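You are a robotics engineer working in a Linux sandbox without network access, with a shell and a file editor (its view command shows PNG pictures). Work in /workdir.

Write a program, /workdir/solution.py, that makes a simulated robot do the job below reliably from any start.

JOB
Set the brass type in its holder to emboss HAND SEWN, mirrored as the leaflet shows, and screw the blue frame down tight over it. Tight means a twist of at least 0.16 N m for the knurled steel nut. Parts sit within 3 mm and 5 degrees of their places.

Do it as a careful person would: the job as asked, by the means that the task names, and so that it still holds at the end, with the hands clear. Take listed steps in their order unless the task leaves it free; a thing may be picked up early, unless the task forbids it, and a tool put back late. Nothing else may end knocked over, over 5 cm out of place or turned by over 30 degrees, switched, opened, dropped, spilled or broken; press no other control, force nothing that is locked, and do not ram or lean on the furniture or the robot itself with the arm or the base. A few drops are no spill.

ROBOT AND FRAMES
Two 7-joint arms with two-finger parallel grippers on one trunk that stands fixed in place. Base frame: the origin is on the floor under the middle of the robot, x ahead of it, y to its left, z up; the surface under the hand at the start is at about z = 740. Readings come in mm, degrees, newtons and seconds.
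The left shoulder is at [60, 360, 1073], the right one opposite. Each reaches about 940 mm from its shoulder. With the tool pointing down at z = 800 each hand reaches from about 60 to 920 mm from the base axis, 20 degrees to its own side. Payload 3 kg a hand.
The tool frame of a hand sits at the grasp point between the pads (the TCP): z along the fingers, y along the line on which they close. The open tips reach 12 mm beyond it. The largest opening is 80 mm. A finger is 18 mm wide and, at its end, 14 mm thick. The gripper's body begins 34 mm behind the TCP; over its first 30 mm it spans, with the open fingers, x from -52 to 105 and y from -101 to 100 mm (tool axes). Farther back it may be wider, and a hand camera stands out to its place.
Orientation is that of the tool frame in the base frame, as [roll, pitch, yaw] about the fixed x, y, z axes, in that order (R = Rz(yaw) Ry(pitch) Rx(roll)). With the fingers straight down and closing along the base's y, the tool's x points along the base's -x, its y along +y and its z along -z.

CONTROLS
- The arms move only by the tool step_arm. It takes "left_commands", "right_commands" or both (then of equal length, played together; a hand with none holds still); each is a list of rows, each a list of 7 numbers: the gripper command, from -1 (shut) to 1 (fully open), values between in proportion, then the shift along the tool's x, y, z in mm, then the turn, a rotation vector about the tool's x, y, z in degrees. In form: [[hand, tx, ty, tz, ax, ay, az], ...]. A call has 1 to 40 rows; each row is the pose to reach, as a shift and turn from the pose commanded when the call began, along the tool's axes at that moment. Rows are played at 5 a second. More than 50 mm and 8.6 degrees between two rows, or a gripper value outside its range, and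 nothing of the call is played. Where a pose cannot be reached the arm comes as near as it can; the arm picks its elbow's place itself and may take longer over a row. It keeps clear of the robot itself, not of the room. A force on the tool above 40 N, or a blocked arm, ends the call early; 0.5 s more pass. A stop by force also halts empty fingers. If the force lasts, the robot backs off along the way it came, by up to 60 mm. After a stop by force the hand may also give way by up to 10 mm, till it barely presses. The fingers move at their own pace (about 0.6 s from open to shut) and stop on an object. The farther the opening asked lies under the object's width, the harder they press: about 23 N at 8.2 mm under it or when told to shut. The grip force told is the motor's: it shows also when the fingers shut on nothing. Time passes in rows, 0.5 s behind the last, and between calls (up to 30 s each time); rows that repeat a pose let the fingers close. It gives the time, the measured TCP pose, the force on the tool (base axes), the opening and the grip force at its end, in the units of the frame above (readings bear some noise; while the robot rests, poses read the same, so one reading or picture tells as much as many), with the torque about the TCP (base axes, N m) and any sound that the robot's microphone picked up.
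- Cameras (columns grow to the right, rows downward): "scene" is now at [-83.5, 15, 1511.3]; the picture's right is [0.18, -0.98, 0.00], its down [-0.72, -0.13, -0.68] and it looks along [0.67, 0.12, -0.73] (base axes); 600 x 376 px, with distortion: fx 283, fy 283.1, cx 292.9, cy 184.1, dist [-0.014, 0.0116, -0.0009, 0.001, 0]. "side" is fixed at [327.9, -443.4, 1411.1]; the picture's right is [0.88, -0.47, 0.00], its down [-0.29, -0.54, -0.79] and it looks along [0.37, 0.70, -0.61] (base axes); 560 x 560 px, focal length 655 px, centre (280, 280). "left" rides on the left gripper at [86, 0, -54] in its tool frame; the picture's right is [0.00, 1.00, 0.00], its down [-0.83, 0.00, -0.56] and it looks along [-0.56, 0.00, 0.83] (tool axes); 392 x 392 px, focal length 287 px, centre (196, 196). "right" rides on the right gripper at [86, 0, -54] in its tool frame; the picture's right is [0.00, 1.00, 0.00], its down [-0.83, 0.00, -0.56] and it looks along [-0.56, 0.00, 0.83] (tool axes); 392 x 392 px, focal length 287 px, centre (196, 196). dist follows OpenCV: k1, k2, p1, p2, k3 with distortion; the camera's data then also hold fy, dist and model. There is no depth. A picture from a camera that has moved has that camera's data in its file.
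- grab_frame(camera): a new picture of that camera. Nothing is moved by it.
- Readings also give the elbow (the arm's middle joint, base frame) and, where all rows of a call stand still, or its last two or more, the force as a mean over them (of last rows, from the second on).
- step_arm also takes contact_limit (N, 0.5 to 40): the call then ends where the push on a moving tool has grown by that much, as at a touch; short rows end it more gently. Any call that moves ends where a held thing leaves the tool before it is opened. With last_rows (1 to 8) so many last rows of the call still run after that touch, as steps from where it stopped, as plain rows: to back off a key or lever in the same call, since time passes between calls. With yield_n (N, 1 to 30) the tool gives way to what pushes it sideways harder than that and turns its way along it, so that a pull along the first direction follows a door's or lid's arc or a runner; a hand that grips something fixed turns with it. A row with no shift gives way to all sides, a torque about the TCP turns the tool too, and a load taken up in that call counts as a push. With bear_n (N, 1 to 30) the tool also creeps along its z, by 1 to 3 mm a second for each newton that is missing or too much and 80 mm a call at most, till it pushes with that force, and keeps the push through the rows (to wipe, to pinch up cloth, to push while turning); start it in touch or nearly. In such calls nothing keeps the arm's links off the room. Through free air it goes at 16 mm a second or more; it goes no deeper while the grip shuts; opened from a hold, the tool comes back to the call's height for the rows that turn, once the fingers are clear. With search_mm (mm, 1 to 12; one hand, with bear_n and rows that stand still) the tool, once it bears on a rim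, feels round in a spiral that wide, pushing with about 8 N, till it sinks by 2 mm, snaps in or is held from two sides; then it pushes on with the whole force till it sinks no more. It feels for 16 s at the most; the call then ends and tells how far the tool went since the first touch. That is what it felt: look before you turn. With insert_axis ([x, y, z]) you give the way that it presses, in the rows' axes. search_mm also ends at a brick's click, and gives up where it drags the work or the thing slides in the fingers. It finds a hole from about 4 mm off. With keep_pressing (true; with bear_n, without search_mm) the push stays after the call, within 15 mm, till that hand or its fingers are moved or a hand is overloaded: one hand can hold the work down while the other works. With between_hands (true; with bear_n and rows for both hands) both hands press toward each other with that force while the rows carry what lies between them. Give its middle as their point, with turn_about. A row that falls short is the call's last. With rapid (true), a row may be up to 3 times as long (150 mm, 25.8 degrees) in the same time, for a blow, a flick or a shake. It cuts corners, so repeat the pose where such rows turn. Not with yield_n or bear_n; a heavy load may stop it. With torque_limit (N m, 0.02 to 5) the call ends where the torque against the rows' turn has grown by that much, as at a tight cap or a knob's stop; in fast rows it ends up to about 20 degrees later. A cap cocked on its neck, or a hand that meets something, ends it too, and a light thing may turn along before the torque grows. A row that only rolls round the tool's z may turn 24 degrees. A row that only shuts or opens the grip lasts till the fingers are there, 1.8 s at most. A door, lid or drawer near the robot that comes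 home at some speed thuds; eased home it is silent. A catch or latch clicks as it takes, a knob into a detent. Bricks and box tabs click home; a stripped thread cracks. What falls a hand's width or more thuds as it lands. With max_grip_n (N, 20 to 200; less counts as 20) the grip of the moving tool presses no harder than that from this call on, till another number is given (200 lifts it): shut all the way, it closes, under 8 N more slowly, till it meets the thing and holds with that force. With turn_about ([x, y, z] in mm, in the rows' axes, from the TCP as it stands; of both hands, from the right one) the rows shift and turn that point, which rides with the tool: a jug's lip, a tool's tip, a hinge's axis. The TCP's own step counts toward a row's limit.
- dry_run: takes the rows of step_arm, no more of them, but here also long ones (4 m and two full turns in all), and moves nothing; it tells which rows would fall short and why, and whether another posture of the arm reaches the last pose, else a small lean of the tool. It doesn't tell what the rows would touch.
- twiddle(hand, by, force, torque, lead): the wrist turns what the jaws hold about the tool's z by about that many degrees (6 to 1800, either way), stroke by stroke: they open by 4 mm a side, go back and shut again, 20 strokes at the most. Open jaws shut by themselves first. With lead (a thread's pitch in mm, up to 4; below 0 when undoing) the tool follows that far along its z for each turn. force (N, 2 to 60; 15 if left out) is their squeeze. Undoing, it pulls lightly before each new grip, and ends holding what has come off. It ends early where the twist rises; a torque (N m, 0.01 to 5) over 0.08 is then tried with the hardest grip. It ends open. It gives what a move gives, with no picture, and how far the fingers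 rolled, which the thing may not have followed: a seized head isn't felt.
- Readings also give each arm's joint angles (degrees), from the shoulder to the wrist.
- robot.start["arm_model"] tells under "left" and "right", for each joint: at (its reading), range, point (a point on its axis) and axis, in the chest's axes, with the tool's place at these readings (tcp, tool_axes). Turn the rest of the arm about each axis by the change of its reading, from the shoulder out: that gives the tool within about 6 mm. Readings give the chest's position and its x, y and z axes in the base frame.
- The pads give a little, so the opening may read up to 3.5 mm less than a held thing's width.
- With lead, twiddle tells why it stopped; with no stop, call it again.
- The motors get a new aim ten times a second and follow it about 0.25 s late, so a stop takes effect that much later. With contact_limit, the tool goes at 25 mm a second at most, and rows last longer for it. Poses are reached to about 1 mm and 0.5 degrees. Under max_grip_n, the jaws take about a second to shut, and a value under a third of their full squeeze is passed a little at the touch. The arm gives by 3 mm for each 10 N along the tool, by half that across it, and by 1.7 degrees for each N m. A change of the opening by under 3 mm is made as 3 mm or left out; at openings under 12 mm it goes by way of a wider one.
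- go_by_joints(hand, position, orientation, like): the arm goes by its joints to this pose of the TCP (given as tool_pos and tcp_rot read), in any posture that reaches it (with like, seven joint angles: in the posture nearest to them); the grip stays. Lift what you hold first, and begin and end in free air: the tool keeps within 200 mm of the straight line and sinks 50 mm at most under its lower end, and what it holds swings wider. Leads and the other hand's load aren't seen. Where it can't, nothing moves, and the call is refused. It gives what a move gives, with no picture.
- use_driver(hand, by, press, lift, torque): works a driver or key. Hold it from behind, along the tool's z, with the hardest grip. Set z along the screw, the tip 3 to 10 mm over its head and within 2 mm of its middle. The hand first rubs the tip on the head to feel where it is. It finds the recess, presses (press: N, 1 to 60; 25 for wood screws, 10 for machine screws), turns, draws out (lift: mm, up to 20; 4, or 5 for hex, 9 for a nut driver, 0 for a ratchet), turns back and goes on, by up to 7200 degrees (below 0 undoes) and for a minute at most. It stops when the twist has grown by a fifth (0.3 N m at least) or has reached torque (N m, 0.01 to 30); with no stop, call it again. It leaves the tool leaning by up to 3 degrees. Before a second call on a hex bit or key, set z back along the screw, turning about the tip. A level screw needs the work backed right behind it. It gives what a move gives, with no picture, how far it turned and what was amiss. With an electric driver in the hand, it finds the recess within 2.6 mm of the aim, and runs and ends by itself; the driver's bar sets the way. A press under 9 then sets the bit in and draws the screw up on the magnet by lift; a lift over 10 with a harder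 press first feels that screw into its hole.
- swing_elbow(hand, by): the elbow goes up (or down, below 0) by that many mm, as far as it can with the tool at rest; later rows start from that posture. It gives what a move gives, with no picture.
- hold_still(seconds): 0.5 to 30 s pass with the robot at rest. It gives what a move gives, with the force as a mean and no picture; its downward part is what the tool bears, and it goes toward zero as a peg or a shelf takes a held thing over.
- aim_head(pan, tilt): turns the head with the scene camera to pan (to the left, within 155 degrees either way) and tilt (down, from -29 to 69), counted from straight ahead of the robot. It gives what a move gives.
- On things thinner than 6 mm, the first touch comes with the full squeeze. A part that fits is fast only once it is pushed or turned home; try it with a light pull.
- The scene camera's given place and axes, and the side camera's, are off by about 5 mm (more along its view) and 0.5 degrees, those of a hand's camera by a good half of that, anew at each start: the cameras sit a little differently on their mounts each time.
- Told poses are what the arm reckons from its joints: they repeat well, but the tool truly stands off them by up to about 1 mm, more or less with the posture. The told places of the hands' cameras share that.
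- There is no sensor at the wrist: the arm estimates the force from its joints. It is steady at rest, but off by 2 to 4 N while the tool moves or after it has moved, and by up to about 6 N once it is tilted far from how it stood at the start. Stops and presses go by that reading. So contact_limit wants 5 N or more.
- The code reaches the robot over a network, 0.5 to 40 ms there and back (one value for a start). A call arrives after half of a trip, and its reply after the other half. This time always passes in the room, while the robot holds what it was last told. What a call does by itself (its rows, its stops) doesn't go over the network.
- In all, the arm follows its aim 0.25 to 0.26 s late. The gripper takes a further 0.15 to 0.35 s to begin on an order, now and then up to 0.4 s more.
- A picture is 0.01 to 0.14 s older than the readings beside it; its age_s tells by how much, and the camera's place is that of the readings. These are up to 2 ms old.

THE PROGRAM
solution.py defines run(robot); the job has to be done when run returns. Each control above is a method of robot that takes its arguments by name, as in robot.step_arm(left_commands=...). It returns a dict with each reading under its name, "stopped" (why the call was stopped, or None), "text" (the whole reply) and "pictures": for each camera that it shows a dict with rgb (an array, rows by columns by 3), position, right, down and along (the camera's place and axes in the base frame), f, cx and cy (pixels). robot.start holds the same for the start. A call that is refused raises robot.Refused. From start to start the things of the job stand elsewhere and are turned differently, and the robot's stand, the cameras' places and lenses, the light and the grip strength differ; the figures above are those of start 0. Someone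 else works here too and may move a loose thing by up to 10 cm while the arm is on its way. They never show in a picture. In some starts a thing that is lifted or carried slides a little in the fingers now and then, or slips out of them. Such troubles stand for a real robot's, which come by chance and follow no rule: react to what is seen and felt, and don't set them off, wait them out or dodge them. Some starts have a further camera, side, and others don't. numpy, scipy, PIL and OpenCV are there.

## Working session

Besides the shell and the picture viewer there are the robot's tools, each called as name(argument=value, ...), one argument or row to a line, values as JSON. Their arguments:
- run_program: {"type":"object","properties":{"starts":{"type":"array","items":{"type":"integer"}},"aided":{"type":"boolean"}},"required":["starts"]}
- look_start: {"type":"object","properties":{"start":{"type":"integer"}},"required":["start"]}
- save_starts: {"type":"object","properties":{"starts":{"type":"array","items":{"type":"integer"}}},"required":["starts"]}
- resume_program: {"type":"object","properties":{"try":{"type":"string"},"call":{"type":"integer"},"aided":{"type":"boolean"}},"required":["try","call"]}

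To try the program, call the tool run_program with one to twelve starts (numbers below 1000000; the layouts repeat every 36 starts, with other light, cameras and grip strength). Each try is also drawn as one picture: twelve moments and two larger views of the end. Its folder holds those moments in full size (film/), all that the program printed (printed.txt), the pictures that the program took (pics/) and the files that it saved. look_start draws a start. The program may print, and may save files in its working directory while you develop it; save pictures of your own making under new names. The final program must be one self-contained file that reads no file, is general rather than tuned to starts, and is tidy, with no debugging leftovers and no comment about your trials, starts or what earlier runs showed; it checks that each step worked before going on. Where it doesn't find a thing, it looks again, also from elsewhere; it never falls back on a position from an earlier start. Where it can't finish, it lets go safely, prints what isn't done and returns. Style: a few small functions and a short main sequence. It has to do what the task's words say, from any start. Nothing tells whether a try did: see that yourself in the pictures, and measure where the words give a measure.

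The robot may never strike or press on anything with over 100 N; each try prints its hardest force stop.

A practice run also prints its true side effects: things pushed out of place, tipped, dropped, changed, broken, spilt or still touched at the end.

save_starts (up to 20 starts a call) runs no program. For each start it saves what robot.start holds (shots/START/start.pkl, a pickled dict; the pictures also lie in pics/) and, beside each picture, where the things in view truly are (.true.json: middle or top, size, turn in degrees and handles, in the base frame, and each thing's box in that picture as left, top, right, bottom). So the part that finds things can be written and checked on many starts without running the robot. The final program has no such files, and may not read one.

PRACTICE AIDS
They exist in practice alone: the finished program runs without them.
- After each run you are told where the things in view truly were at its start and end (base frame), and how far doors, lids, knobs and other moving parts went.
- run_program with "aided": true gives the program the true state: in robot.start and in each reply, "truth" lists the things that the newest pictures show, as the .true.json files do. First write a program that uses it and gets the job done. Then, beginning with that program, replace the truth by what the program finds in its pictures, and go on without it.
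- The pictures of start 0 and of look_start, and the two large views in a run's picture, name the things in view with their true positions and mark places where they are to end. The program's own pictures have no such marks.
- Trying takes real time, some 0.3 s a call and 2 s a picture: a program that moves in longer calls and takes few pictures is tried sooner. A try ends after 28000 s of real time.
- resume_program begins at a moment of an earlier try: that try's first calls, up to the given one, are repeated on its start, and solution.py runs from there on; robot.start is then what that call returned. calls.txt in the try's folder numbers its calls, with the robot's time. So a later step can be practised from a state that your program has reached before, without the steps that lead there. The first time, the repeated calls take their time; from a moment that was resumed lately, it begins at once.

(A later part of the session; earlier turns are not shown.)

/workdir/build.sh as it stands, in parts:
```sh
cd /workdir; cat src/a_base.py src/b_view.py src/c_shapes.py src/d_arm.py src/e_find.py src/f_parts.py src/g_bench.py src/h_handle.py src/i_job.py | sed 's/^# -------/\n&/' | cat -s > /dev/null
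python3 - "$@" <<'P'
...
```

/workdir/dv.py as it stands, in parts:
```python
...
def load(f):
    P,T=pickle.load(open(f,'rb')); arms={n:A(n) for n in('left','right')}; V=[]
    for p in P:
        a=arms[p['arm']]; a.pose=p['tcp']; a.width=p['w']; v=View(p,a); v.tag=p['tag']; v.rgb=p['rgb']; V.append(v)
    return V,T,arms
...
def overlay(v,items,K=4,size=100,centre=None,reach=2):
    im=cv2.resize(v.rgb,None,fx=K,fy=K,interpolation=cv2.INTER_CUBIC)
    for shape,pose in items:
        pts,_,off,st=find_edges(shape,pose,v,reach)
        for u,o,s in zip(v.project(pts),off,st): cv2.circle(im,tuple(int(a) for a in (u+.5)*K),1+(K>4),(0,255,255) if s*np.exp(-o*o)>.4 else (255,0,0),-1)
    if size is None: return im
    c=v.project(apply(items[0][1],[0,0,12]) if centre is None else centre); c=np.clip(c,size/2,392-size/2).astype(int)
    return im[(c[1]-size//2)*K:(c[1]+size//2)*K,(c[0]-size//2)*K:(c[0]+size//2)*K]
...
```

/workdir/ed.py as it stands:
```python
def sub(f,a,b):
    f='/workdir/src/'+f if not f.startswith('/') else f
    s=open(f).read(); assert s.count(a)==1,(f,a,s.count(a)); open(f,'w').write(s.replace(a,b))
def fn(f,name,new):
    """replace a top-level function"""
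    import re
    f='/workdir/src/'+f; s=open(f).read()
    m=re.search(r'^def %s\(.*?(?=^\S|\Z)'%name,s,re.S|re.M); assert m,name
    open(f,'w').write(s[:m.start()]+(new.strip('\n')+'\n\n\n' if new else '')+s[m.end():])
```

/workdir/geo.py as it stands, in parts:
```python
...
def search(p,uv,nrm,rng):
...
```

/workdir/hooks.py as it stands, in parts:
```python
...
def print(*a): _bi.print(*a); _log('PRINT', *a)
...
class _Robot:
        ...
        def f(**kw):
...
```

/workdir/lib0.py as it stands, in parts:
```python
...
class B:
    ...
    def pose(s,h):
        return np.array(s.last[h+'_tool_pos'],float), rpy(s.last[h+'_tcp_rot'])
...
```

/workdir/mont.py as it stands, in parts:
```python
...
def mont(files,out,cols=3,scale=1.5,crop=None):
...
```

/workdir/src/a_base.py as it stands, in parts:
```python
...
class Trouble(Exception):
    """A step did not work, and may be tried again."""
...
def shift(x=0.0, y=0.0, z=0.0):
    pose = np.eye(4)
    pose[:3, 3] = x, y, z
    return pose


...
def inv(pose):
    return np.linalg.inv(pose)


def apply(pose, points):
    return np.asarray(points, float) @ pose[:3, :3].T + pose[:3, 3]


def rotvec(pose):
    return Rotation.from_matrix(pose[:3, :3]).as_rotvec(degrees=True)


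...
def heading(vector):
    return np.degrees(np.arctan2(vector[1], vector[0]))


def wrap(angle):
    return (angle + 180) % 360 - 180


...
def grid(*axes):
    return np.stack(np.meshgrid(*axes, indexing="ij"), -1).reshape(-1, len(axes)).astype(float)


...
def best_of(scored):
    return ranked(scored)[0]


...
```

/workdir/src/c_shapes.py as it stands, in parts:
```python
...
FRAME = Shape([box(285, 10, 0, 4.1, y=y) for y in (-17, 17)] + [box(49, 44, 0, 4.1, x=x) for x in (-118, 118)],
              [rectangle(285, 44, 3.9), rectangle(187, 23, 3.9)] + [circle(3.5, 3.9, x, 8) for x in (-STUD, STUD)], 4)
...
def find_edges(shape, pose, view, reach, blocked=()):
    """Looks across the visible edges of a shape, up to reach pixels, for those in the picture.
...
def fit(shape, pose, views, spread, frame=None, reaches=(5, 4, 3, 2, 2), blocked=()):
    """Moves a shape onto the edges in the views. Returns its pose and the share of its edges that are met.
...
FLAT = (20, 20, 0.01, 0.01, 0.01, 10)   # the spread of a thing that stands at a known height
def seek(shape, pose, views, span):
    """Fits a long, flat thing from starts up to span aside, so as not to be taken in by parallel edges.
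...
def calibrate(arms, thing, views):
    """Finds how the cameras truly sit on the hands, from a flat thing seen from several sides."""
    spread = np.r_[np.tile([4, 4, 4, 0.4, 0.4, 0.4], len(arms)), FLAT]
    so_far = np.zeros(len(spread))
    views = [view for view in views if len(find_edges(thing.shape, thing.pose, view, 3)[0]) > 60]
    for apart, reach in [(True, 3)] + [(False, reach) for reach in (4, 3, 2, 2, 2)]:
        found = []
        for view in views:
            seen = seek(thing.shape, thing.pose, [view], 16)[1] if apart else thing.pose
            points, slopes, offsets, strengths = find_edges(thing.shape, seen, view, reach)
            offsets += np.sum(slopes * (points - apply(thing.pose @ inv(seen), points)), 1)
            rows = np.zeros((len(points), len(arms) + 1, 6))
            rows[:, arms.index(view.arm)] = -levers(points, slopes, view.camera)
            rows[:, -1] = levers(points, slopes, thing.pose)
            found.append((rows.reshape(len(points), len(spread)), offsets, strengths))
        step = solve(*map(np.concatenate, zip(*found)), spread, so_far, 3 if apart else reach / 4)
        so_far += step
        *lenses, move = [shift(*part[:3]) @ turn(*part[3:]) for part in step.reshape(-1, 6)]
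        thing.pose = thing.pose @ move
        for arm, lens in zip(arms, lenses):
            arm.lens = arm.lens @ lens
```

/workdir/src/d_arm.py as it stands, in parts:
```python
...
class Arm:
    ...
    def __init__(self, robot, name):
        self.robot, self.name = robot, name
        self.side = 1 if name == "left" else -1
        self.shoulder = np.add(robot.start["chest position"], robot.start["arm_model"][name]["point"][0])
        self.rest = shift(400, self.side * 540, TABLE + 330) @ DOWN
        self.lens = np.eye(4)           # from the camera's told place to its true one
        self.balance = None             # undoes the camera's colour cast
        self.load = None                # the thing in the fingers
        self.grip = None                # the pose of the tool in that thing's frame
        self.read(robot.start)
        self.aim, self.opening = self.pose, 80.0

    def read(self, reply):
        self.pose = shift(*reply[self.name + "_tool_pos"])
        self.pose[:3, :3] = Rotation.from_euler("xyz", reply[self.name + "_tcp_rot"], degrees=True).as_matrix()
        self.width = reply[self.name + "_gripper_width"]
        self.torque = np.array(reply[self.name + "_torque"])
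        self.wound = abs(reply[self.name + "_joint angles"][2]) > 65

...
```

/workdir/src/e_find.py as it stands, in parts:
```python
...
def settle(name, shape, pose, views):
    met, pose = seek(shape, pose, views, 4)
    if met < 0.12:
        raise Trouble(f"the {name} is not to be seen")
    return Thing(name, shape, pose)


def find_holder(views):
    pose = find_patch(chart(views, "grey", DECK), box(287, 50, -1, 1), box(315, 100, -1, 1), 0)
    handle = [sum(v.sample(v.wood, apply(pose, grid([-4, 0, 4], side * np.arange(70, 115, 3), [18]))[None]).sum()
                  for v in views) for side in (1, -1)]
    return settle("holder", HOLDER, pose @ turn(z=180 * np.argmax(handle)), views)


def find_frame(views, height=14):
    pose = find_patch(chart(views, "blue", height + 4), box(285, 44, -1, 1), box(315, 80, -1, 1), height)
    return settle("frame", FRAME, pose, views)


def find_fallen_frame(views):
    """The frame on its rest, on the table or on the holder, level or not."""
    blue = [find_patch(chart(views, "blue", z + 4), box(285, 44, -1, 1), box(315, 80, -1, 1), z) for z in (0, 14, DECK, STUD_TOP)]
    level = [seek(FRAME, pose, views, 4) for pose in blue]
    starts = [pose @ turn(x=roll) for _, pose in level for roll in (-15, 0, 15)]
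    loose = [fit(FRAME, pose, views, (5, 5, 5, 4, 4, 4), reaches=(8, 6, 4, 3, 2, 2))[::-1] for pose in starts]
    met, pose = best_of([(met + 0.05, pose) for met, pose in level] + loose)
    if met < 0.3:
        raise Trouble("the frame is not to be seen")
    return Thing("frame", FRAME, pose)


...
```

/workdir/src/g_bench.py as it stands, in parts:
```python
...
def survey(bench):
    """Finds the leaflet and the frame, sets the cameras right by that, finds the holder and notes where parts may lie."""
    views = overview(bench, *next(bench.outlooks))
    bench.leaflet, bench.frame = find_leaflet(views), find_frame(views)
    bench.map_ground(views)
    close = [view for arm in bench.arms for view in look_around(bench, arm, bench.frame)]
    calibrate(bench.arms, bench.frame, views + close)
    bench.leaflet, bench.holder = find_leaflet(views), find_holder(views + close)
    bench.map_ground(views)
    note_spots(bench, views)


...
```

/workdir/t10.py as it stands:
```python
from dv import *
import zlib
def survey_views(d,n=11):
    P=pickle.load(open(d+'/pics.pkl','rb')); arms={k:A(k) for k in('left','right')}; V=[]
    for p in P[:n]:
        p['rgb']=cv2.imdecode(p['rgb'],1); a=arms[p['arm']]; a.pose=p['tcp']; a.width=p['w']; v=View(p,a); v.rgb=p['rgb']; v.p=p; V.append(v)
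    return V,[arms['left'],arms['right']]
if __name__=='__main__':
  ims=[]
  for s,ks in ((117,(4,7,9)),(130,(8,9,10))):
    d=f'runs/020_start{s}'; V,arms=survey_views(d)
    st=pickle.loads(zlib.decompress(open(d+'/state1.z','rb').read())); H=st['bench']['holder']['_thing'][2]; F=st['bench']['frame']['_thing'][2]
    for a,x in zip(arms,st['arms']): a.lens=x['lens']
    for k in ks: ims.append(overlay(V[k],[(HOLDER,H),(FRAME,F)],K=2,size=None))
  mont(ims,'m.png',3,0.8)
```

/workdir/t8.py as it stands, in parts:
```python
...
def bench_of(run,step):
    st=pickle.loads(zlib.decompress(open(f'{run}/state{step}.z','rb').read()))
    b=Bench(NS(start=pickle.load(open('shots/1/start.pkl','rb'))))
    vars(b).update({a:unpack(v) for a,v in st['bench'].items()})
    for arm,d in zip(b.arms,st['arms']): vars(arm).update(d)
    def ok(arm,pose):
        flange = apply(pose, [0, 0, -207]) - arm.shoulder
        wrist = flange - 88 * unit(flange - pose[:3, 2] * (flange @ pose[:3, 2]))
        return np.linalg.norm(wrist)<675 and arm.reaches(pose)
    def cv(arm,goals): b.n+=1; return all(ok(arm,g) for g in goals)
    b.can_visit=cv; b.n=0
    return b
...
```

```bash
cd /workdir && grep -v " fit\| pic" runs/021_start147/log.txt | awk '$1>312 && $1<335' | sed 's/  */ /g' | cut -c1-170 | head -14; echo ...; grep -B7 -A2 REFUSED runs/021_start147/log.txt | sed 's/  */ /g' | cut -c1-190 | tail -14; grep -c REFUSED runs/021_start*/log.txt; for s in 157 163; do grep -v " fit\| pic" runs/021_start$s/log.txt | grep -B4 "cannot be gr" | sed 's/  */ /g' | cut -c1-150; done
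```

```text
 313.4 #221 . r 6 [408.6 52.6 835.5] F [-3.1 0.7 2.7] Tz 0.08 w 80.0 0.0 j [ 159 -62 -106 123 -73 62 47] 
 313.4 #222 find_block [450. 60. 740.] ( )
 313.4 #222 find_block -> E<[449.1 60.6 -0.2] y-144.5 t0.0>
 315.4 #223 . r 2 [408.6 52.6 835.5] F [-3.1 0.6 2.9] Tz 0.08 w 80.0 0.0 j [ 159 -62 -107 123 -73 62 47] 
 316.9 #224 . r 5 [408.4 52.4 880.7] F [-3.9 0.4 0.9] Tz 0.0 w 80.0 0.0 j [ 156 -59 -101 124 -68 65 45] 
 316.9 #224 set_block 3
 321.0 #225 . r 18 [ 400.3 -539.8 1071.6] F [-2.9 -0.1 3.2] Tz 0.02 w 80.0 0.0 j [ 58 -82 -59 141 -61 102 24] 
 321.0 #226 take E<[449.1 60.6 -0.2] y-144.5 t0.0> G(left <[446.9 59. 24.8] y35.5 t180.0> o31)
 325.7 #227 . l 21 [446.2 58. 814.6] F [0.6 1.2 0.5] Tz 0.21 w 29.8 0.0 j [ 20 20 16 138 -13 23 -97] 
 326.6 #228 . l 2 [446.4 58.2 814.8] F [0.8 1. 0.5] Tz 0.21 w 29.8 0.1 j [ 20 20 16 138 -13 23 -97] 
 329.5 #230 . l 8 {'contact_limit': 12} [447.9 60.6 765.1] F [ 0.6 -0.4 0.5] Tz 0.32 w 29.8 0.0 j [ 24 28 11 137 -18 17 -93] 
 330.8 #231 . l 2 [447.8 60.7 765. ] F [ 0.7 -0.2 0.4] Tz 0.3 w 20.8 22.7 j [ 24 28 11 137 -18 17 -93] 
 330.8 #231 hover <[-29. 0. 12.] y0.0 t0.0> (0 0 45)
 334.1 #232 . l 14 [697. 183. 823.1] F [0.4 0.6 0.2] Tz 0.11 w 20.8 22.8 j [ 13 38 3 101 -3 40 -67] 
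...
 425.9 #295 . r 18 [ 650.3 -175.5 821.7] F [-4.6 -0.3 0.3] Tz -0.02 w 36.2 0.1 j [ 134 -82 -101 106 -85 78 -38] 
 425.9 #296 pic 84
 425.9 #296 fit <[ 649.7 -175.4 7.8] y96.7 t0.0> met 0.79 moved [-0.5 -0.2 0. ] [-0. 0. 0.4] [('letter a', [650.0, -175.0, 764.0], 97.0, 0)]
 428.8 #297 . r 8 {'contact_limit': 12} [ 649.8 -175.5 773.4] F [-3.1 -0.3 0.8] Tz 0.05 w 36.2 0.0 j [ 136 -84 -105 104 -88 74 -38] 
 430.1 #298 . r 2 [ 649.7 -175.6 773.4] F [-3.7 -1. 1.1] Tz 0.06 w 20.8 22.8 j [ 136 -84 -105 104 -88 74 -38] 
 430.1 #298 set_down right <[450. 60. 0.] y-54.5 t0.0>
 435.0 #299 . r 21 [471.5 34.4 836.1] F [-4.4 -0.4 -0.5] Tz 0.0 w 20.8 22.8 j [ 164 -50 -118 118 -59 52 119] 
 435.0 #299 REFUSED step_arm row 1 steps farther than a row can; nothing moved
 435.0 #300 PRINT Stopped, as row 1 steps farther than a row can; nothing moved. Not done: block 9 (A), block 10 (H), block 11 (diamond), the frame, the first nut, the second nut
 435.0 #300 put_aside right
runs/021_start146/log.txt:0
runs/021_start147/log.txt:1
runs/021_start151/log.txt:0
runs/021_start152/log.txt:0
runs/021_start154/log.txt:0
runs/021_start155/log.txt:0
runs/021_start157/log.txt:0
runs/021_start158/log.txt:0
runs/021_start159/log.txt:0
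runs/021_start160/log.txt:0
runs/021_start162/log.txt:0
runs/021_start163/log.txt:0
 802.9 #517 . l 5 [688.3 327.7 824.1] F [ 0.5 -0.3 -0.1] Tz -0.08 w 32.2 0.0 j [-29 40 33 108 -32 42 -78] 
 802.9 #517 check_seat nut<[735.6 6.2 8.3] y-0.0 t0.0> <[-128.5 0. 28. ] y0.0 t0.0> 6
 802.9 #518 screw_nut 1
 802.9 #518 restage nut<[662. 280.4 9.5] y83.0 t70.6>
 802.9 #518 PRINT Stopped, as the nut cannot be grasped where it lies. Not done: the second nut
 383.4 #257 . l 5 [687.1 146.1 821.9] F [-2. 1.1 -1. ] Tz 0.01 w 30.2 0.1 j [ 29 39 -11 101 11 41 -79] 
 383.4 #257 check_seat blank<[416. 44.9 -0.2] y149.0 t0.0> <[ 0.7 0. 12. ] y0.0 t0.0>
 383.4 #258 set_block 6
 383.4 #258 restage D<[ 916.5 -120.8 -0.2] y-145.2 t0.0>
 383.4 #258 PRINT Stopped, as the D cannot be grasped where it lies. Not done: block 7 (D), block 8 (N), block 9 (A), block 10 (H), block 11 (diamond)
```

```bash
cd /workdir && export OMP_NUM_THREADS=1 OPENBLAS_NUM_THREADS=1; cat > t19.py <<'E'
from t10 import *
ims=[]
for s in (146,152):
    d=f'runs/021_start{s}'; V,arms=survey_views(d,14)
    st=pickle.loads(zlib.decompress(open(d+'/state1.z','rb').read())); H=st['bench']['holder']['_thing'][2]; F=st['bench']['frame']['_thing'][2]
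    F0=find_frame(V[:8]); print(s,F0.pose[:2,3],heading(F0.pose[:,0]),[(v.arm.name[0],len(find_edges(FRAME,F0.pose,v,3)[0])) for v in V])
    for v in V:
        if len(find_edges(FRAME,F0.pose,v,3)[0])>60:
            m,p=seek(FRAME,F0.pose,[v],16); x=inv(F0.pose)@p; print('  ',v.arm.name[0],'%.2f'%m,x[:2,3].round(1),rotvec(x)[2].round(1),end=';')
    print()
    for a,x in zip(arms,st['arms']): a.lens=x['lens']
    if s==146:
      for k in (7,8,9,10,11,12): ims.append(overlay(V[k],[(FRAME,F)],K=2,size=None))
mont(ims,'m.png',3,0.6)
E
python3 t19.py
```

```text
146 [581.6  256.45] -89.17815393713629 [('r', 133), ('r', 209), ('r', 0), ('r', 0), ('l', 46), ('l', 123), ('l', 286), ('l', 282), ('l', 148), ('l', 189), ('l', 197), ('r', 157), ('r', 286), ('r', 161)]
   r 0.89 [-0.4 -0.3] 0.2;   r 0.93 [-0.2 -1.3] 0.3;   l 0.85 [-5.3 -5.1] -0.1;   l 0.79 [-6.  -4.7] 0.1;   l 0.62 [-5.4  0.5] 0.2;   l 0.43 [  0.8 -12.8] 0.3;   l 0.41 [ 3.2 -1. ] 0.2;   l 0.47 [-5.5 -3.5] 0.0;   r 0.91 [-0.4 -5.1] 0.2;   r 0.83 [-3.4 -2.2] 0.1;   r 0.91 [0.5 0.2] 0.2;
152 [572.02 241.34] -89.14665096128684 [('r', 147), ('r', 221), ('r', 0), ('r', 0), ('l', 33), ('l', 105), ('l', 286), ('l', 265), ('l', 150), ('l', 191), ('l', 194), ('r', 157), ('r', 286), ('r', 157)]
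   r 0.89 [0.2 0.1] -0.1;   r 0.88 [-1.7  1.9] -0.4;   l 0.75 [12.5  1. ] -0.3;   l 0.76 [ 7.1 -1.1] -0.1;   l 0.80 [ 7.3 -5.1] -0.2;   l 0.48 [  1.4 -10. ] -0.1;   l 0.51 [ 6.5 -4.4] -0.2;   l 0.43 [-1.6 -7.9] -0.5;   r 0.86 [ 6.5 -9.3] -0.2;   r 0.80 [-2.2 -6.7] 0.0;   r 0.87 [3.2 0.2] -0.2;
```

View /workdir/m.png

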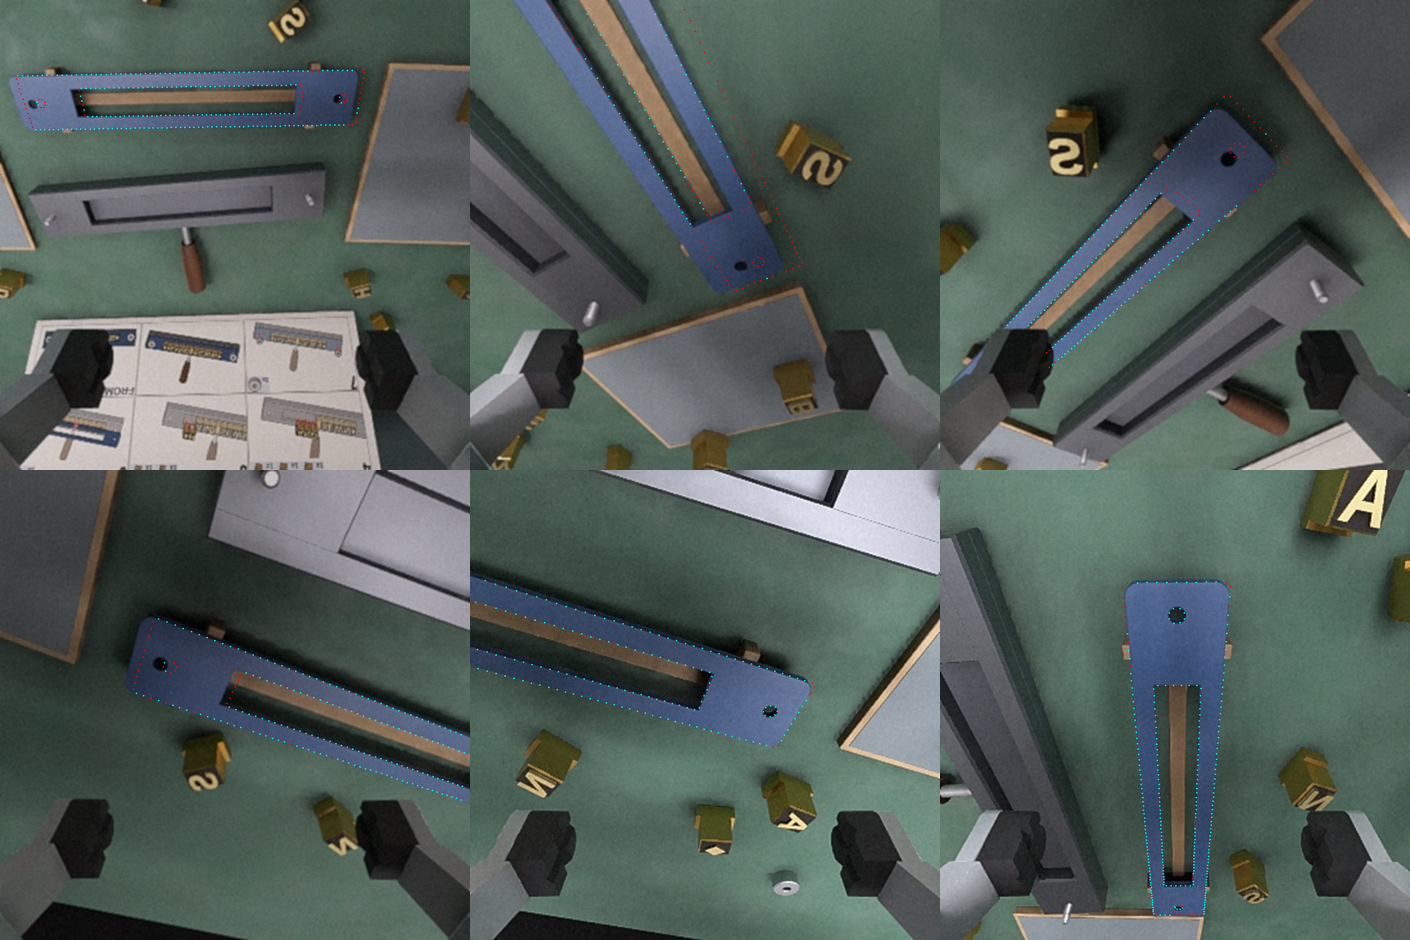

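```bash
cd /workdir && export OMP_NUM_THREADS=1 OPENBLAS_NUM_THREADS=1; python3 - <<'E'
from ed import *
fn('c_shapes.py','seek','''
def seek(shape, pose, views, span=4, spread=FLAT):
    """Fits a long, flat thing from starts up to span aside, so as not to be taken in by parallel edges.

    Returns its match and pose.
    """
    starts = [pose @ shift(x, y) for x, y in grid(np.arange(-span - 2, span + 3, 6), np.arange(-span, span + 1, 4))]
    return best_of(fit(shape, start, views, spread, reaches=(7, 6, 4, 3, 2))[::-1] for start in starts)
''')
sub('c_shapes.py','seek(thing.shape, thing.pose, [view], 16)[1]','seek(thing.shape, thing.pose, [view], 16, (20, 20, 8, 0.4, 0.4, 1))[1]')
sub('c_shapes.py','''from a flat thing seen from several sides."""''','''from a flat thing seen from several sides.

    The thing is first fitted to each view apart. Returns the share of its edges that are then met in all.
    """''')
sub('c_shapes.py','''            arm.lens = arm.lens @ lens
''','''            arm.lens = arm.lens @ lens
    return min(fit(thing.shape, thing.pose, [v for v in views if v.arm is arm], [0.01] * 6, reaches=[2])[1] for arm in arms)
''')
sub('e_find.py','seek(shape, pose, views, 4)','seek(shape, pose, views)')
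sub('e_find.py','seek(FRAME, pose, views, 4)','seek(FRAME, pose, views)')
E
cat > t20.py <<'E'
from t10 import *
for d in sys.argv[1:]:
    V,arms=survey_views(d,11 if '/020' in d else 14); t0=time.time()
    V=[v for v in V if v.p['t']<V[7].p['t']+1 or abs(v.tool[2,3]-849)<4]
    T=[t for v in V for t in v.p['truth']]
    h=[t for t in T if 'holder' in t['name']][0]; f=[t for t in T if 'clamp frame' in t['name']][0]
    F=find_frame(V[:8]); q=calibrate(arms,F,V); H=find_holder(V)
    print(d[-3:],len(V),'q%.2f'%q,'H',(apply(H.pose,[0,47.3,0])[:2]-h['centre'][:2]).round(1),'%.1f'%wrap(heading(H.pose[:,0])-h['yaw']),'F',(F.pose[:2,3]-f['centre'][:2]).round(1),'%.1f'%((heading(F.pose[:,0])-f['yaw']+90)%180-90),
      'L',arms[0].lens[:3,3].round(1),rotvec(arms[0].lens).round(1),'R',arms[1].lens[:3,3].round(1),'%.0fs'%(time.time()-t0),flush=True)
E
python3 t20.py runs/021_start* > /tmp/a.txt & python3 t20.py runs/020_start* >/tmp/b.txt; wait; cat /tmp/a.txt /tmp/b.txt | sed 's/  */ /g'
```

```text
146 14 q0.86 H [-1.5 -0.4] 0.2 F [-1. -1.1] 0.1 L [ 0.4 -1.6 -9. ] [-0.3 -0.2 -0.1] R [-0.1 -3.2 -1.7] 9s
147 14 q0.87 H [-0.2 1. ] 0.5 F [0. 1.1] 0.2 L [-1. 1.1 5.1] [-0.2 -0.3 0. ] R [-2.6 -3.3 1.4] 9s
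151 14 q0.89 H [ 0.1 -0.1] 0.3 F [ 0.6 -0.2] -0.2 L [ 2.5 -0.2 -1.1] [-0. 0.6 0.2] R [ 0.3 0.1 -4.7] 8s
152 14 q0.88 H [-1.2 -0.6] 0.1 F [-0.3 0.1] 0.2 L [ 3.4 -3.7 6.1] [-0.4 0.3 0.4] R [ 0.3 -3.1 -2.4] 9s
154 14 q0.87 H [-0.6 0.1] 0.1 F [-0.8 0.7] -0.0 L [-2.6 -2.3 -5. ] [-0.2 0.2 -0.2] R [-0.9 -2.9 2.8] 8s
155 14 q0.83 H [ 0.2 -0.9] 0.2 F [ 0.9 -1.2] 0.6 L [-0.2 -0.6 -2.2] [-0. 0.4 -0.4] R [ 2.6 0.6 -1.8] 9s
157 14 q0.88 H [-0.4 -0.4] -0.1 F [-0. -1.3] 0.1 L [ 0.8 0.8 -2.5] [ 0.2 -0.1 -0.3] R [-1.1 -3. -0.7] 9s
158 11 q0.84 H [0.1 1.1] -0.4 F [0. 1.4] 0.2 L [-3.5 -2.9 -0.9] [ 0.1 0. -0.1] R [ 2.1 -1.7 8. ] 8s
159 14 q0.87 H [-0.3 0.8] 0.1 F [-0.2 0.2] 0.3 L [ 0.4 1.5 -1.5] [-0.1 0.1 -0.3] R [2.7 0.8 0.4] 9s
160 14 q0.81 H [-0.5 0.1] -0.2 F [-0.1 -0.6] 0.4 L [-2.4 2.5 -2.1] [-0.1 0.5 -0.5] R [2. 1. 3.9] 9s
162 14 q0.84 H [-0.9 -0.1] 0.5 F [-0.5 0.2] 0.2 L [ 1.9 -1. 2.8] [-0.1 0. -0. ] R [-1.3 0.5 -0.7] 9s
163 14 q0.84 H [ 0.6 -0.4] 0.1 F [ 0.6 -0.3] -0.2 L [-1.1 -0.5 -2.2] [-0.1 -0.2 0.4] R [-1.9 -0.1 0.6] 9s
108 11 q0.84 H [-0.5 -1.7] 0.1 F [ 0.1 -1.7] 0.0 L [1.4 0.6 4.5] [ 0.3 -0.2 0. ] R [-1.4 -2.9 0.9] 8s
112 11 q0.88 H [ 0.6 -0.8] 0.1 F [ 0.6 -0.9] -0.3 L [-1.6 -4.2 3.8] [-0.2 -0.3 -0.4] R [0.3 3.7 0.7] 7s
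113 11 q0.87 H [-0.7 0.7] 0.2 F [-0.6 0.5] 0.1 L [1.4 0.1 5.4] [-0.3 0.1 -0.1] R [ -2.9 1.1 -10.3] 6s
114 11 q0.87 H [1.1 1.9] 0.5 F [2. 1.6] 0.1 L [-1. -1.2 1.1] [ 0.2 -0.2 -0. ] R [ 1.7 -0.9 4. ] 7s
117 11 q0.89 H [-0.2 -0.4] -0.2 F [-0. -0.4] -0.2 L [-2.7 -1.6 -1. ] [-0.2 0.2 -0.2] R [ 0.1 -1.9 -6.4] 8s
125 11 q0.87 H [-1.3 0.3] 0.4 F [-0.9 0.5] 0.6 L [-2.4 -1.1 -1.8] [ 0.1 0. -0.2] R [ 2.3 0.1 -3.1] 7s
128 11 q0.91 H [-0.2 -0.1] 0.6 F [ 0.1 -0.2] 0.1 L [-0.3 -0.8 -5.5] [0. 0.3 0. ] R [-1.1 0.7 -1.4] 7s
129 11 q0.88 H [-1. 0.4] -0.3 F [-0.1 -0.1] 0.0 L [-2.8 -0.4 -0.5] [-0.3 -0.1 0. ] R [-1.6 -0.6 2.8] 6s
130 11 q0.85 H [ 0.6 -0.8] 0.4 F [ 0.4 -0.5] 0.1 L [-2.8 2.6 -1.8] [-0.1 0. -0.1] R [-2.7 2.2 2.7] 7s
134 11 q0.85 H [-0.4 -1.1] -0.3 F [-0.1 -0.3] 0.2 L [-1.1 0.4 3.9] [-0.1 -0.2 0.1] R [-0.2 -0.2 -2.3] 7s
138 11 q0.88 H [-0.2 -0.4] 0.3 F [-0.2 -1.1] 0.1 L [-1.2 -0.5 1.8] [-0.1 0.5 -0.3] R [ 0.6 -0.2 -0.5] 7s
141 11 q0.87 H [-0.6 0.2] 0.3 F [-0.2 0.9] -0.0 L [-0.6 -1.5 1.3] [0. 0.1 0.1] R [-0.8 1.8 1.1] 7s
```

```bash
cd /workdir && export OMP_NUM_THREADS=1 OPENBLAS_NUM_THREADS=1; python3 - <<'E'
from ed import *
sub('c_shapes.py','''    return min(fit(thing.shape, thing.pose, [v for v in views if v.arm is arm], [0.01] * 6, reaches=[2])[1] for arm in arms)
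''','''    return fit(thing.shape, thing.pose, views, FLAT, reaches=[2])[1]
''')
sub('g_bench.py','''    calibrate(bench.arms, bench.frame, views + close)
''','''    if calibrate(bench.arms, bench.frame, views + close) < 0.7:
        raise Trouble("the pictures of the frame do not agree")
''')
sub('c_shapes.py','''    so_far = np.zeros(len(spread))
    views = [''','''    so_far = np.zeros(len(spread))
    for arm in arms:
        arm.lens = np.eye(4)
    views = [''')
import pickle,numpy as np,re
np.set_printoptions(precision=2,suppress=True,linewidth=170)
s=pickle.load(open('shots/1/start.pkl','rb')); m=s['arm_model']['right']
for k,v in m.items(): print(k,np.array(v).tolist())
print(s['arm_model']['left']['range'])
# farthest parts
import glob,json
for n in range(36):
    T={}
    for f in glob.glob(f'shots/{n}/pics/*.true.json')+glob.glob(f'shots/{n}/*.true.json'):
        j=json.load(open(f)); j=j if isinstance(j,list) else j.get('things',j)
        for t in j: T[tuple(t['centre'])]=t
    st=pickle.load(open(f'shots/{n}/start.pkl','rb')); c=np.array(st['chest position'])
    r=[(min(np.hypot(p[0]-60-c[0],p[1]-c[1]-y) for y in(360,-360)),t['name'][:8],p[:2],t['yaw']) for p,t in T.items() if re.search('block|nut',t['name'])]
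    r=[x for x in sorted(r,reverse=True) if x[0]>835]
    if r: print(n,c[2],[(round(a),b,tuple(map(int,p)),int(y)) for a,b,p,y in r])
E
```

```text
at [36.92, -11.92, 5.69, 132.52, 1.36, 59.35, 41.85]
range [[-164.0, 164.0], [-99.0, 99.0], [-164.0, 164.0], [6.0, 174.0], [-164.0, 164.0], [-33.0, 179.0], [-209.0, 119.0]]
point [[60.0, -360.0, 0.0], [60.0, -360.0, 0.0], [7.8, -399.2, 309.2], [67.1, -344.4, 326.1], [343.5, -94.8, 201.3], [343.5, -94.8, 201.3], [409.1, -36.1, 94.3]]
axis [[0.0, 0.0, 1.0], [-0.6008, 0.7994, 0.0], [-0.1651, -0.1241, 0.9785], [-0.6753, 0.7372, -0.0205], [0.6413, 0.5733, -0.5099], [-0.6665, 0.7455, 0.0], [0.0, -0.0001, -1.0]]
slides [False, False, False, False, False, False, False]
tcp [409.1, -36.1, -5.7]
tool_axes [[-1.0, 0.001, 0.0], [0.001, 1.0, -0.0001], [0.0, -0.0001, -1.0]]
[[-164.0, 164.0], [-99.0, 99.0], [-164.0, 164.0], [6.0, 174.0], [-164.0, 164.0], [-33.0, 179.0], [-209.0, 119.0]]
3 1073.1 [(841, 'letter w', (901, 366), -60)]
11 1073.0 [(862, 'letter h', (920, 419), 177), (845, 'letter n', (887, 532), -79)]
14 1072.8 [(859, 'letter h', (867, 653), -142)]
16 1072.9 [(891, 'diamond ', (883, -19), 143)]
17 1073.2 [(866, 'letter e', (889, -109), 47), (856, 'letter w', (913, 429), 106)]
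18 1073.0 [(869, 'letter d', (884, -83), -5), (842, 'letter a', (881, -171), 87)]
19 1073.0 [(889, 'letter d', (916, -120), -145)]
20 1073.0 [(866, 'letter a', (851, -7), -79)]
21 1072.9 [(842, 'letter a', (841, -46), 137)]
```

```bash
cd /workdir && grep -B12 "does not sit" runs/021_start158/log.txt | head -13 | sed -e 's/ j \[[^]]*\]//' -e 's/  */ /g' | cut -c1-200 | tail -9; grep -B3 -A1 "PRINT Trying" runs/021_start159/log.txt | sed -e 's/ j \[[^]]*\]//' -e 's/  */ /g' | cut -c1-200;  grep "find_block ->" runs/021_start159/log.txt | grep "W<" | sed 's/  */ /g'; grep "find_block ->\|slipped out\|left the" runs/021_start151/log.txt | awk '$1>200' | grep -v recover | sed -e 's/ j \[[^]]*\]//' -e 's/  */ /g' | cut -c1-125
```

```text
 211.1 #160 . l 10 {'contact_limit': 9} [712.4 333.5 776.9] F [-0.6 0.5 3.1] Tz 0.12 w 20.6 37.2 
 211.1 #160 lower -> -0.36
 212.8 #161 . l 6 [712.9 336.3 777. ] F [ 0.2 -3. -0.4] Tz -0.04 w 20.6 38.0 
 214.2 #162 . l 2 [712.7 336.8 776.7] F [ 0.5 -0.4 -0.8] Tz 0.04 w 30.7 0.0 
 215.8 #163 . l 5 [712.4 336.1 821.5] F [ 0. -0.6 -0.5] Tz -0.1 w 30.7 0.0 
 215.8 #163 check_seat E<[466. 280. -0.2] y-84.1 t0.0> <[-29.1 0. 12. ] y-0.0 t0.0>
 215.8 #164 pic 54
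 215.8 #164 fit <[712. 339.5 12.1] y-95.3 t5.6> met 0.54 moved [-0.9 -1.4 0.1] [-5.2 -2.1 -0.1] [('letter e', [713.0, 337.0, 768.0], -95.0, 0)]
 215.8 #164 PRINT Trying again: the E does not sit in its place
 221.8 #155 . l 5 [395.6 223.3 814.5] F [-1.2 -1.4 1. ] Tz 0.06 w 30.6 0.0 
 221.8 #156 pic 52
 221.8 #156 fit <[397.3 223.4 -0.1] y-170.8 t0.0> met 0.03 moved [-0.1 0.6 0. ] [-0. 0. -2.5] []
 221.8 #156 PRINT Trying again: the W is no longer where it was
 221.8 #156 recover the W is no longer where it was
 106.4 #76 find_block -> W<[397.1 223.9 -0.1] y-168.3 t0.0>
 243.4 #170 find_block -> W<[467.4 254.7 -0.1] y-163.4 t0.0>
 277.4 #197 . l 21 [397.6 276.7 835.1] F [0.6 0.7 0.5] Tz -0.05 w 0.0 25.5 stopped in row 3 (left hand): the held thing left 
 277.4 #197 PRINT Trying again: the blank slipped out of the fingers
 294.9 #210 find_block -> unread<[377.5 269.1 6. ] y38.8 t90.0>
 316.0 #221 . r 21 [360.1 198.7 836.7] F [ 1.1 0.6 -0.5] Tz -0.08 w 0.0 24.5 stopped in row 10 (right hand): the held thing l
 316.0 #221 PRINT Trying again: the unread slipped out of the fingers
 328.0 #233 find_block -> unread<[361.6 213.4 6.1] y106.8 t90.0>
 365.1 #255 find_block -> blank<[392.7 4.3 -0.1] y55.6 t0.0>
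 376.5 #261 . l 21 [418.1 19. 835.7] F [-0.5 0. 2.4] Tz -0.17 w 0.0 23.7 stopped in row 4 (left hand): the held thing left th
 376.5 #261 PRINT Trying again: the blank slipped out of the fingers
 389.6 #273 find_block -> unread<[444.7 -9.6 6. ] y-53.9 t90.0>
 422.7 #291 find_block -> blank<[393.3 4.7 -0.2] y173.8 t0.0>
 435.4 #298 . l 18 [409.9 15.2 836.4] F [-0.1 0.2 1.6] Tz -0.01 w 0.0 25.7 stopped in row 3 (left hand): the held thing left 
 435.4 #298 PRINT Trying again: the blank slipped out of the fingers
 459.9 #312 find_block -> blank<[396.5 9.8 -0.2] y168.4 t0.0>
 575.2 #386 . l 17 [598.2 31.7 836.1] F [-0.2 1.1 1.4] Tz -0.1 w 0.0 25.9 stopped in row 9 (left hand): the held thing left t
 575.2 #386 PRINT Trying again: the diamond slipped out of the fingers
 587.4 #398 find_block -> unread<[606.9 15.2 7.1] y-11.7 t90.0>
```

```bash
cd /workdir && wc -l src/* && cat src/a_base.py src/d_arm.py
```

```text
  113 src/a_base.py
   75 src/b_view.py
  168 src/c_shapes.py
  100 src/d_arm.py
   65 src/e_find.py
  152 src/f_parts.py
  209 src/g_bench.py
  189 src/h_handle.py
  255 src/i_job.py
 1326 total
"""Sets brass type to emboss HAND SEWN and screws the blue frame down over it.

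Lengths are in mm, angles in degrees, and poses are 4 x 4 matrices in the robot's base frame.
The left hand assembles; the right hand fetches what the left one cannot reach.
"""
from collections import Counter
from contextlib import suppress
from dataclasses import dataclass
from itertools import cycle, islice, product

import cv2
import numpy as np
from scipy.spatial import ConvexHull
from scipy.spatial.transform import Rotation

# The blocks from left to right, with the holder's handle pointing away: the text mirrored, between two diamonds.
ROW = ("diamond", "N", "W", "E", "S", "blank", "D", "N", "A", "H", "diamond")
SYMMETRIC = ("diamond", "blank", "H", "N")
PITCH = 1.0                             # of the studs' thread
STROKE = 190.0                          # by which the wrist turns a nut at a time
TIGHT = 0.16                            # N m
TABLE = 740.0
TRAY = 8.0                              # height of the trays over the table
TRAVEL = TABLE + 96                     # height of the TCP at which a load clears everything on the table


class Trouble(Exception):
    """A step did not work, and may be tried again."""


class Lost(Trouble):
    """A thing is not where it should be."""

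    def __init__(self, thing, message):
        super().__init__(message)
        self.thing = thing


class Missing(Exception):
    """The job cannot go on."""


# ---------------------------------------------------------------- poses

def shift(x=0.0, y=0.0, z=0.0):
    pose = np.eye(4)
    pose[:3, 3] = x, y, z
    return pose


def turn(x=0.0, y=0.0, z=0.0):
    """The rotation by the rotation vector (x, y, z)."""
    pose = np.eye(4)
    pose[:3, :3] = cv2.Rodrigues(np.radians([x, y, z], dtype=float))[0]
    return pose


def at(position, pose):
    """The orientation of pose, at another position."""
    pose = pose.copy()
    pose[:3, 3] = position
    return pose


def inv(pose):
    return np.linalg.inv(pose)


def apply(pose, points):
    return np.asarray(points, float) @ pose[:3, :3].T + pose[:3, 3]


def rotvec(pose):
    return Rotation.from_matrix(pose[:3, :3]).as_rotvec(degrees=True)


def unit(vectors):
    return vectors / (np.linalg.norm(vectors, axis=-1, keepdims=True) + 1e-12)


def gap(a, b):
    """The distance between the positions of two poses."""
    return np.linalg.norm(a[:3, 3] - b[:3, 3])


def heading(vector):
    return np.degrees(np.arctan2(vector[1], vector[0]))


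def wrap(angle):
    return (angle + 180) % 360 - 180


def tilt(pose):
    """The angle between the z axis of a pose and straight up."""
    return np.degrees(np.arccos(np.clip(pose[2, 2], -1, 1)))


def grid(*axes):
    return np.stack(np.meshgrid(*axes, indexing="ij"), -1).reshape(-1, len(axes)).astype(float)


def ranked(scored):
    """Tuples that begin with a score, the highest first."""
    return sorted(scored, key=lambda item: -item[0])


def best_of(scored):
    return ranked(scored)[0]


DOWN = turn(y=180)                      # fingers down, camera toward the robot


# ---------------------------------------------------------------- arms

SHUT = 0.0


class Arm:
    """One arm with its gripper and its camera."""

    def __init__(self, robot, name):
        self.robot, self.name = robot, name
        self.side = 1 if name == "left" else -1
        self.shoulder = np.add(robot.start["chest position"], robot.start["arm_model"][name]["point"][0])
        self.rest = shift(400, self.side * 540, TABLE + 330) @ DOWN
        self.lens = np.eye(4)           # from the camera's told place to its true one
        self.balance = None             # undoes the camera's colour cast
        self.load = None                # the thing in the fingers
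        self.grip = None                # the pose of the tool in that thing's frame
        self.read(robot.start)
        self.aim, self.opening = self.pose, 80.0

    def read(self, reply):
        self.pose = shift(*reply[self.name + "_tool_pos"])
        self.pose[:3, :3] = Rotation.from_euler("xyz", reply[self.name + "_tcp_rot"], degrees=True).as_matrix()
        self.width = reply[self.name + "_gripper_width"]
        self.torque = np.array(reply[self.name + "_torque"])
        self.wound = abs(reply[self.name + "_joint angles"][2]) > 65

    def unwind(self):
        """Brings the joints back to the middle of their ranges, with the hand at its rest."""
        angles = Rotation.from_matrix(self.rest[:3, :3]).as_euler("xyz", degrees=True)
        like = [-self.side * 25, -25, 0, 150, 0, 55, -self.side * 25]
        with suppress(self.robot.Refused):
            self.read(self.robot.go_by_joints(hand=self.name, position=self.rest[:3, 3].tolist(),
                                              orientation=angles.tolist(), like=like))
            self.aim = self.pose

    def easy_yaw(self, point):
        """The tool's heading in the middle of the wrist's range."""
        return heading(point - self.shoulder) - self.side * 45

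    def yaw(self, pose):
        """The tool's heading, counted so that it runs through the wrist's range without a jump."""
        easy, level = self.easy_yaw(pose[:3, 3]), pose @ DOWN
        return easy + wrap(heading([level[0, 0] + level[1, 1], level[1, 0] - level[0, 1]]) - easy)

    def reaches(self, pose):
        """A quick guess whether the arm can take a pose."""
        flange = apply(pose, [0, 0, -207]) - self.shoulder
        wrist = flange - 88 * unit(flange - pose[:3, 2] * (flange @ pose[:3, 2]))
        return 205 < np.linalg.norm(wrist) < 705 and abs(self.yaw(pose) - self.easy_yaw(pose[:3, 3])) < 152

    def path(self, start, goal, step=45.0):
        """Poses from start to goal, one for each row."""
        yaws = np.array([self.yaw(start), self.yaw(goal)])
        leans = np.array([rotvec(turn(z=-yaw) @ pose @ DOWN) for yaw, pose in zip(yaws, (start, goal))])
        angle = abs(yaws[1] - yaws[0]) + np.linalg.norm(leans[1] - leans[0])
        count = int(max(gap(start, goal) / step, angle / 8)) + 1
        mixes = [np.array([1 - k / count, k / count]) for k in range(1, count + 1)]
        return [at(mix @ [start[:3, 3], goal[:3, 3]], turn(z=mix @ yaws) @ turn(*mix @ leans) @ DOWN) for mix in mixes]

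    def rows(self, poses):
        """The command that follows the poses, with turns that count on past half a circle."""
        rows, turned = [], np.zeros(3)
        for move in (inv(self.aim) @ pose for pose in poses):
            short = rotvec(move)
            turned = min(short, short - 360 * unit(short), key=lambda option: np.linalg.norm(option - turned))
            rows.append([min(self.opening, 80) / 40 - 1, *move[:3, 3], *turned])
        return {self.name + "_commands": np.array(rows).tolist()}

    def can_follow(self, poses):
        try:
            return "fall short" not in self.robot.dry_run(**self.rows(poses[::-(2 + len(poses) // 40)][::-1]))["text"]
        except self.robot.Refused:
            return False

    def play(self, poses, **options):
        """Follows the poses. Returns why the arm stopped, if it did."""
        for first in range(0, len(poses), 21):
            part = poses[first:first + 21]
            reply = self.robot.step_arm(**self.rows(part), **options)
            self.read(reply)
            self.aim = part[-1]
            if reply["stopped"] or "bear_n" in options or gap(self.pose, self.aim) > 12:
                self.aim = self.pose
            if self.load and self.width < 6:
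                raise Trouble(f"the {self.load.name} slipped out of the fingers")
            if reply["stopped"]:
                return reply["stopped"]
        return None

    def move(self, goal, step=45.0, **options):
        return self.play(self.path(self.aim, goal, step) + [goal] * 2, **options)

    def set_fingers(self, opening):
        self.opening = opening
        self.play([self.aim] * 2)

    def look(self):
        return View(self.robot.grab_frame(camera=self.name)["pictures"][self.name], self)
```

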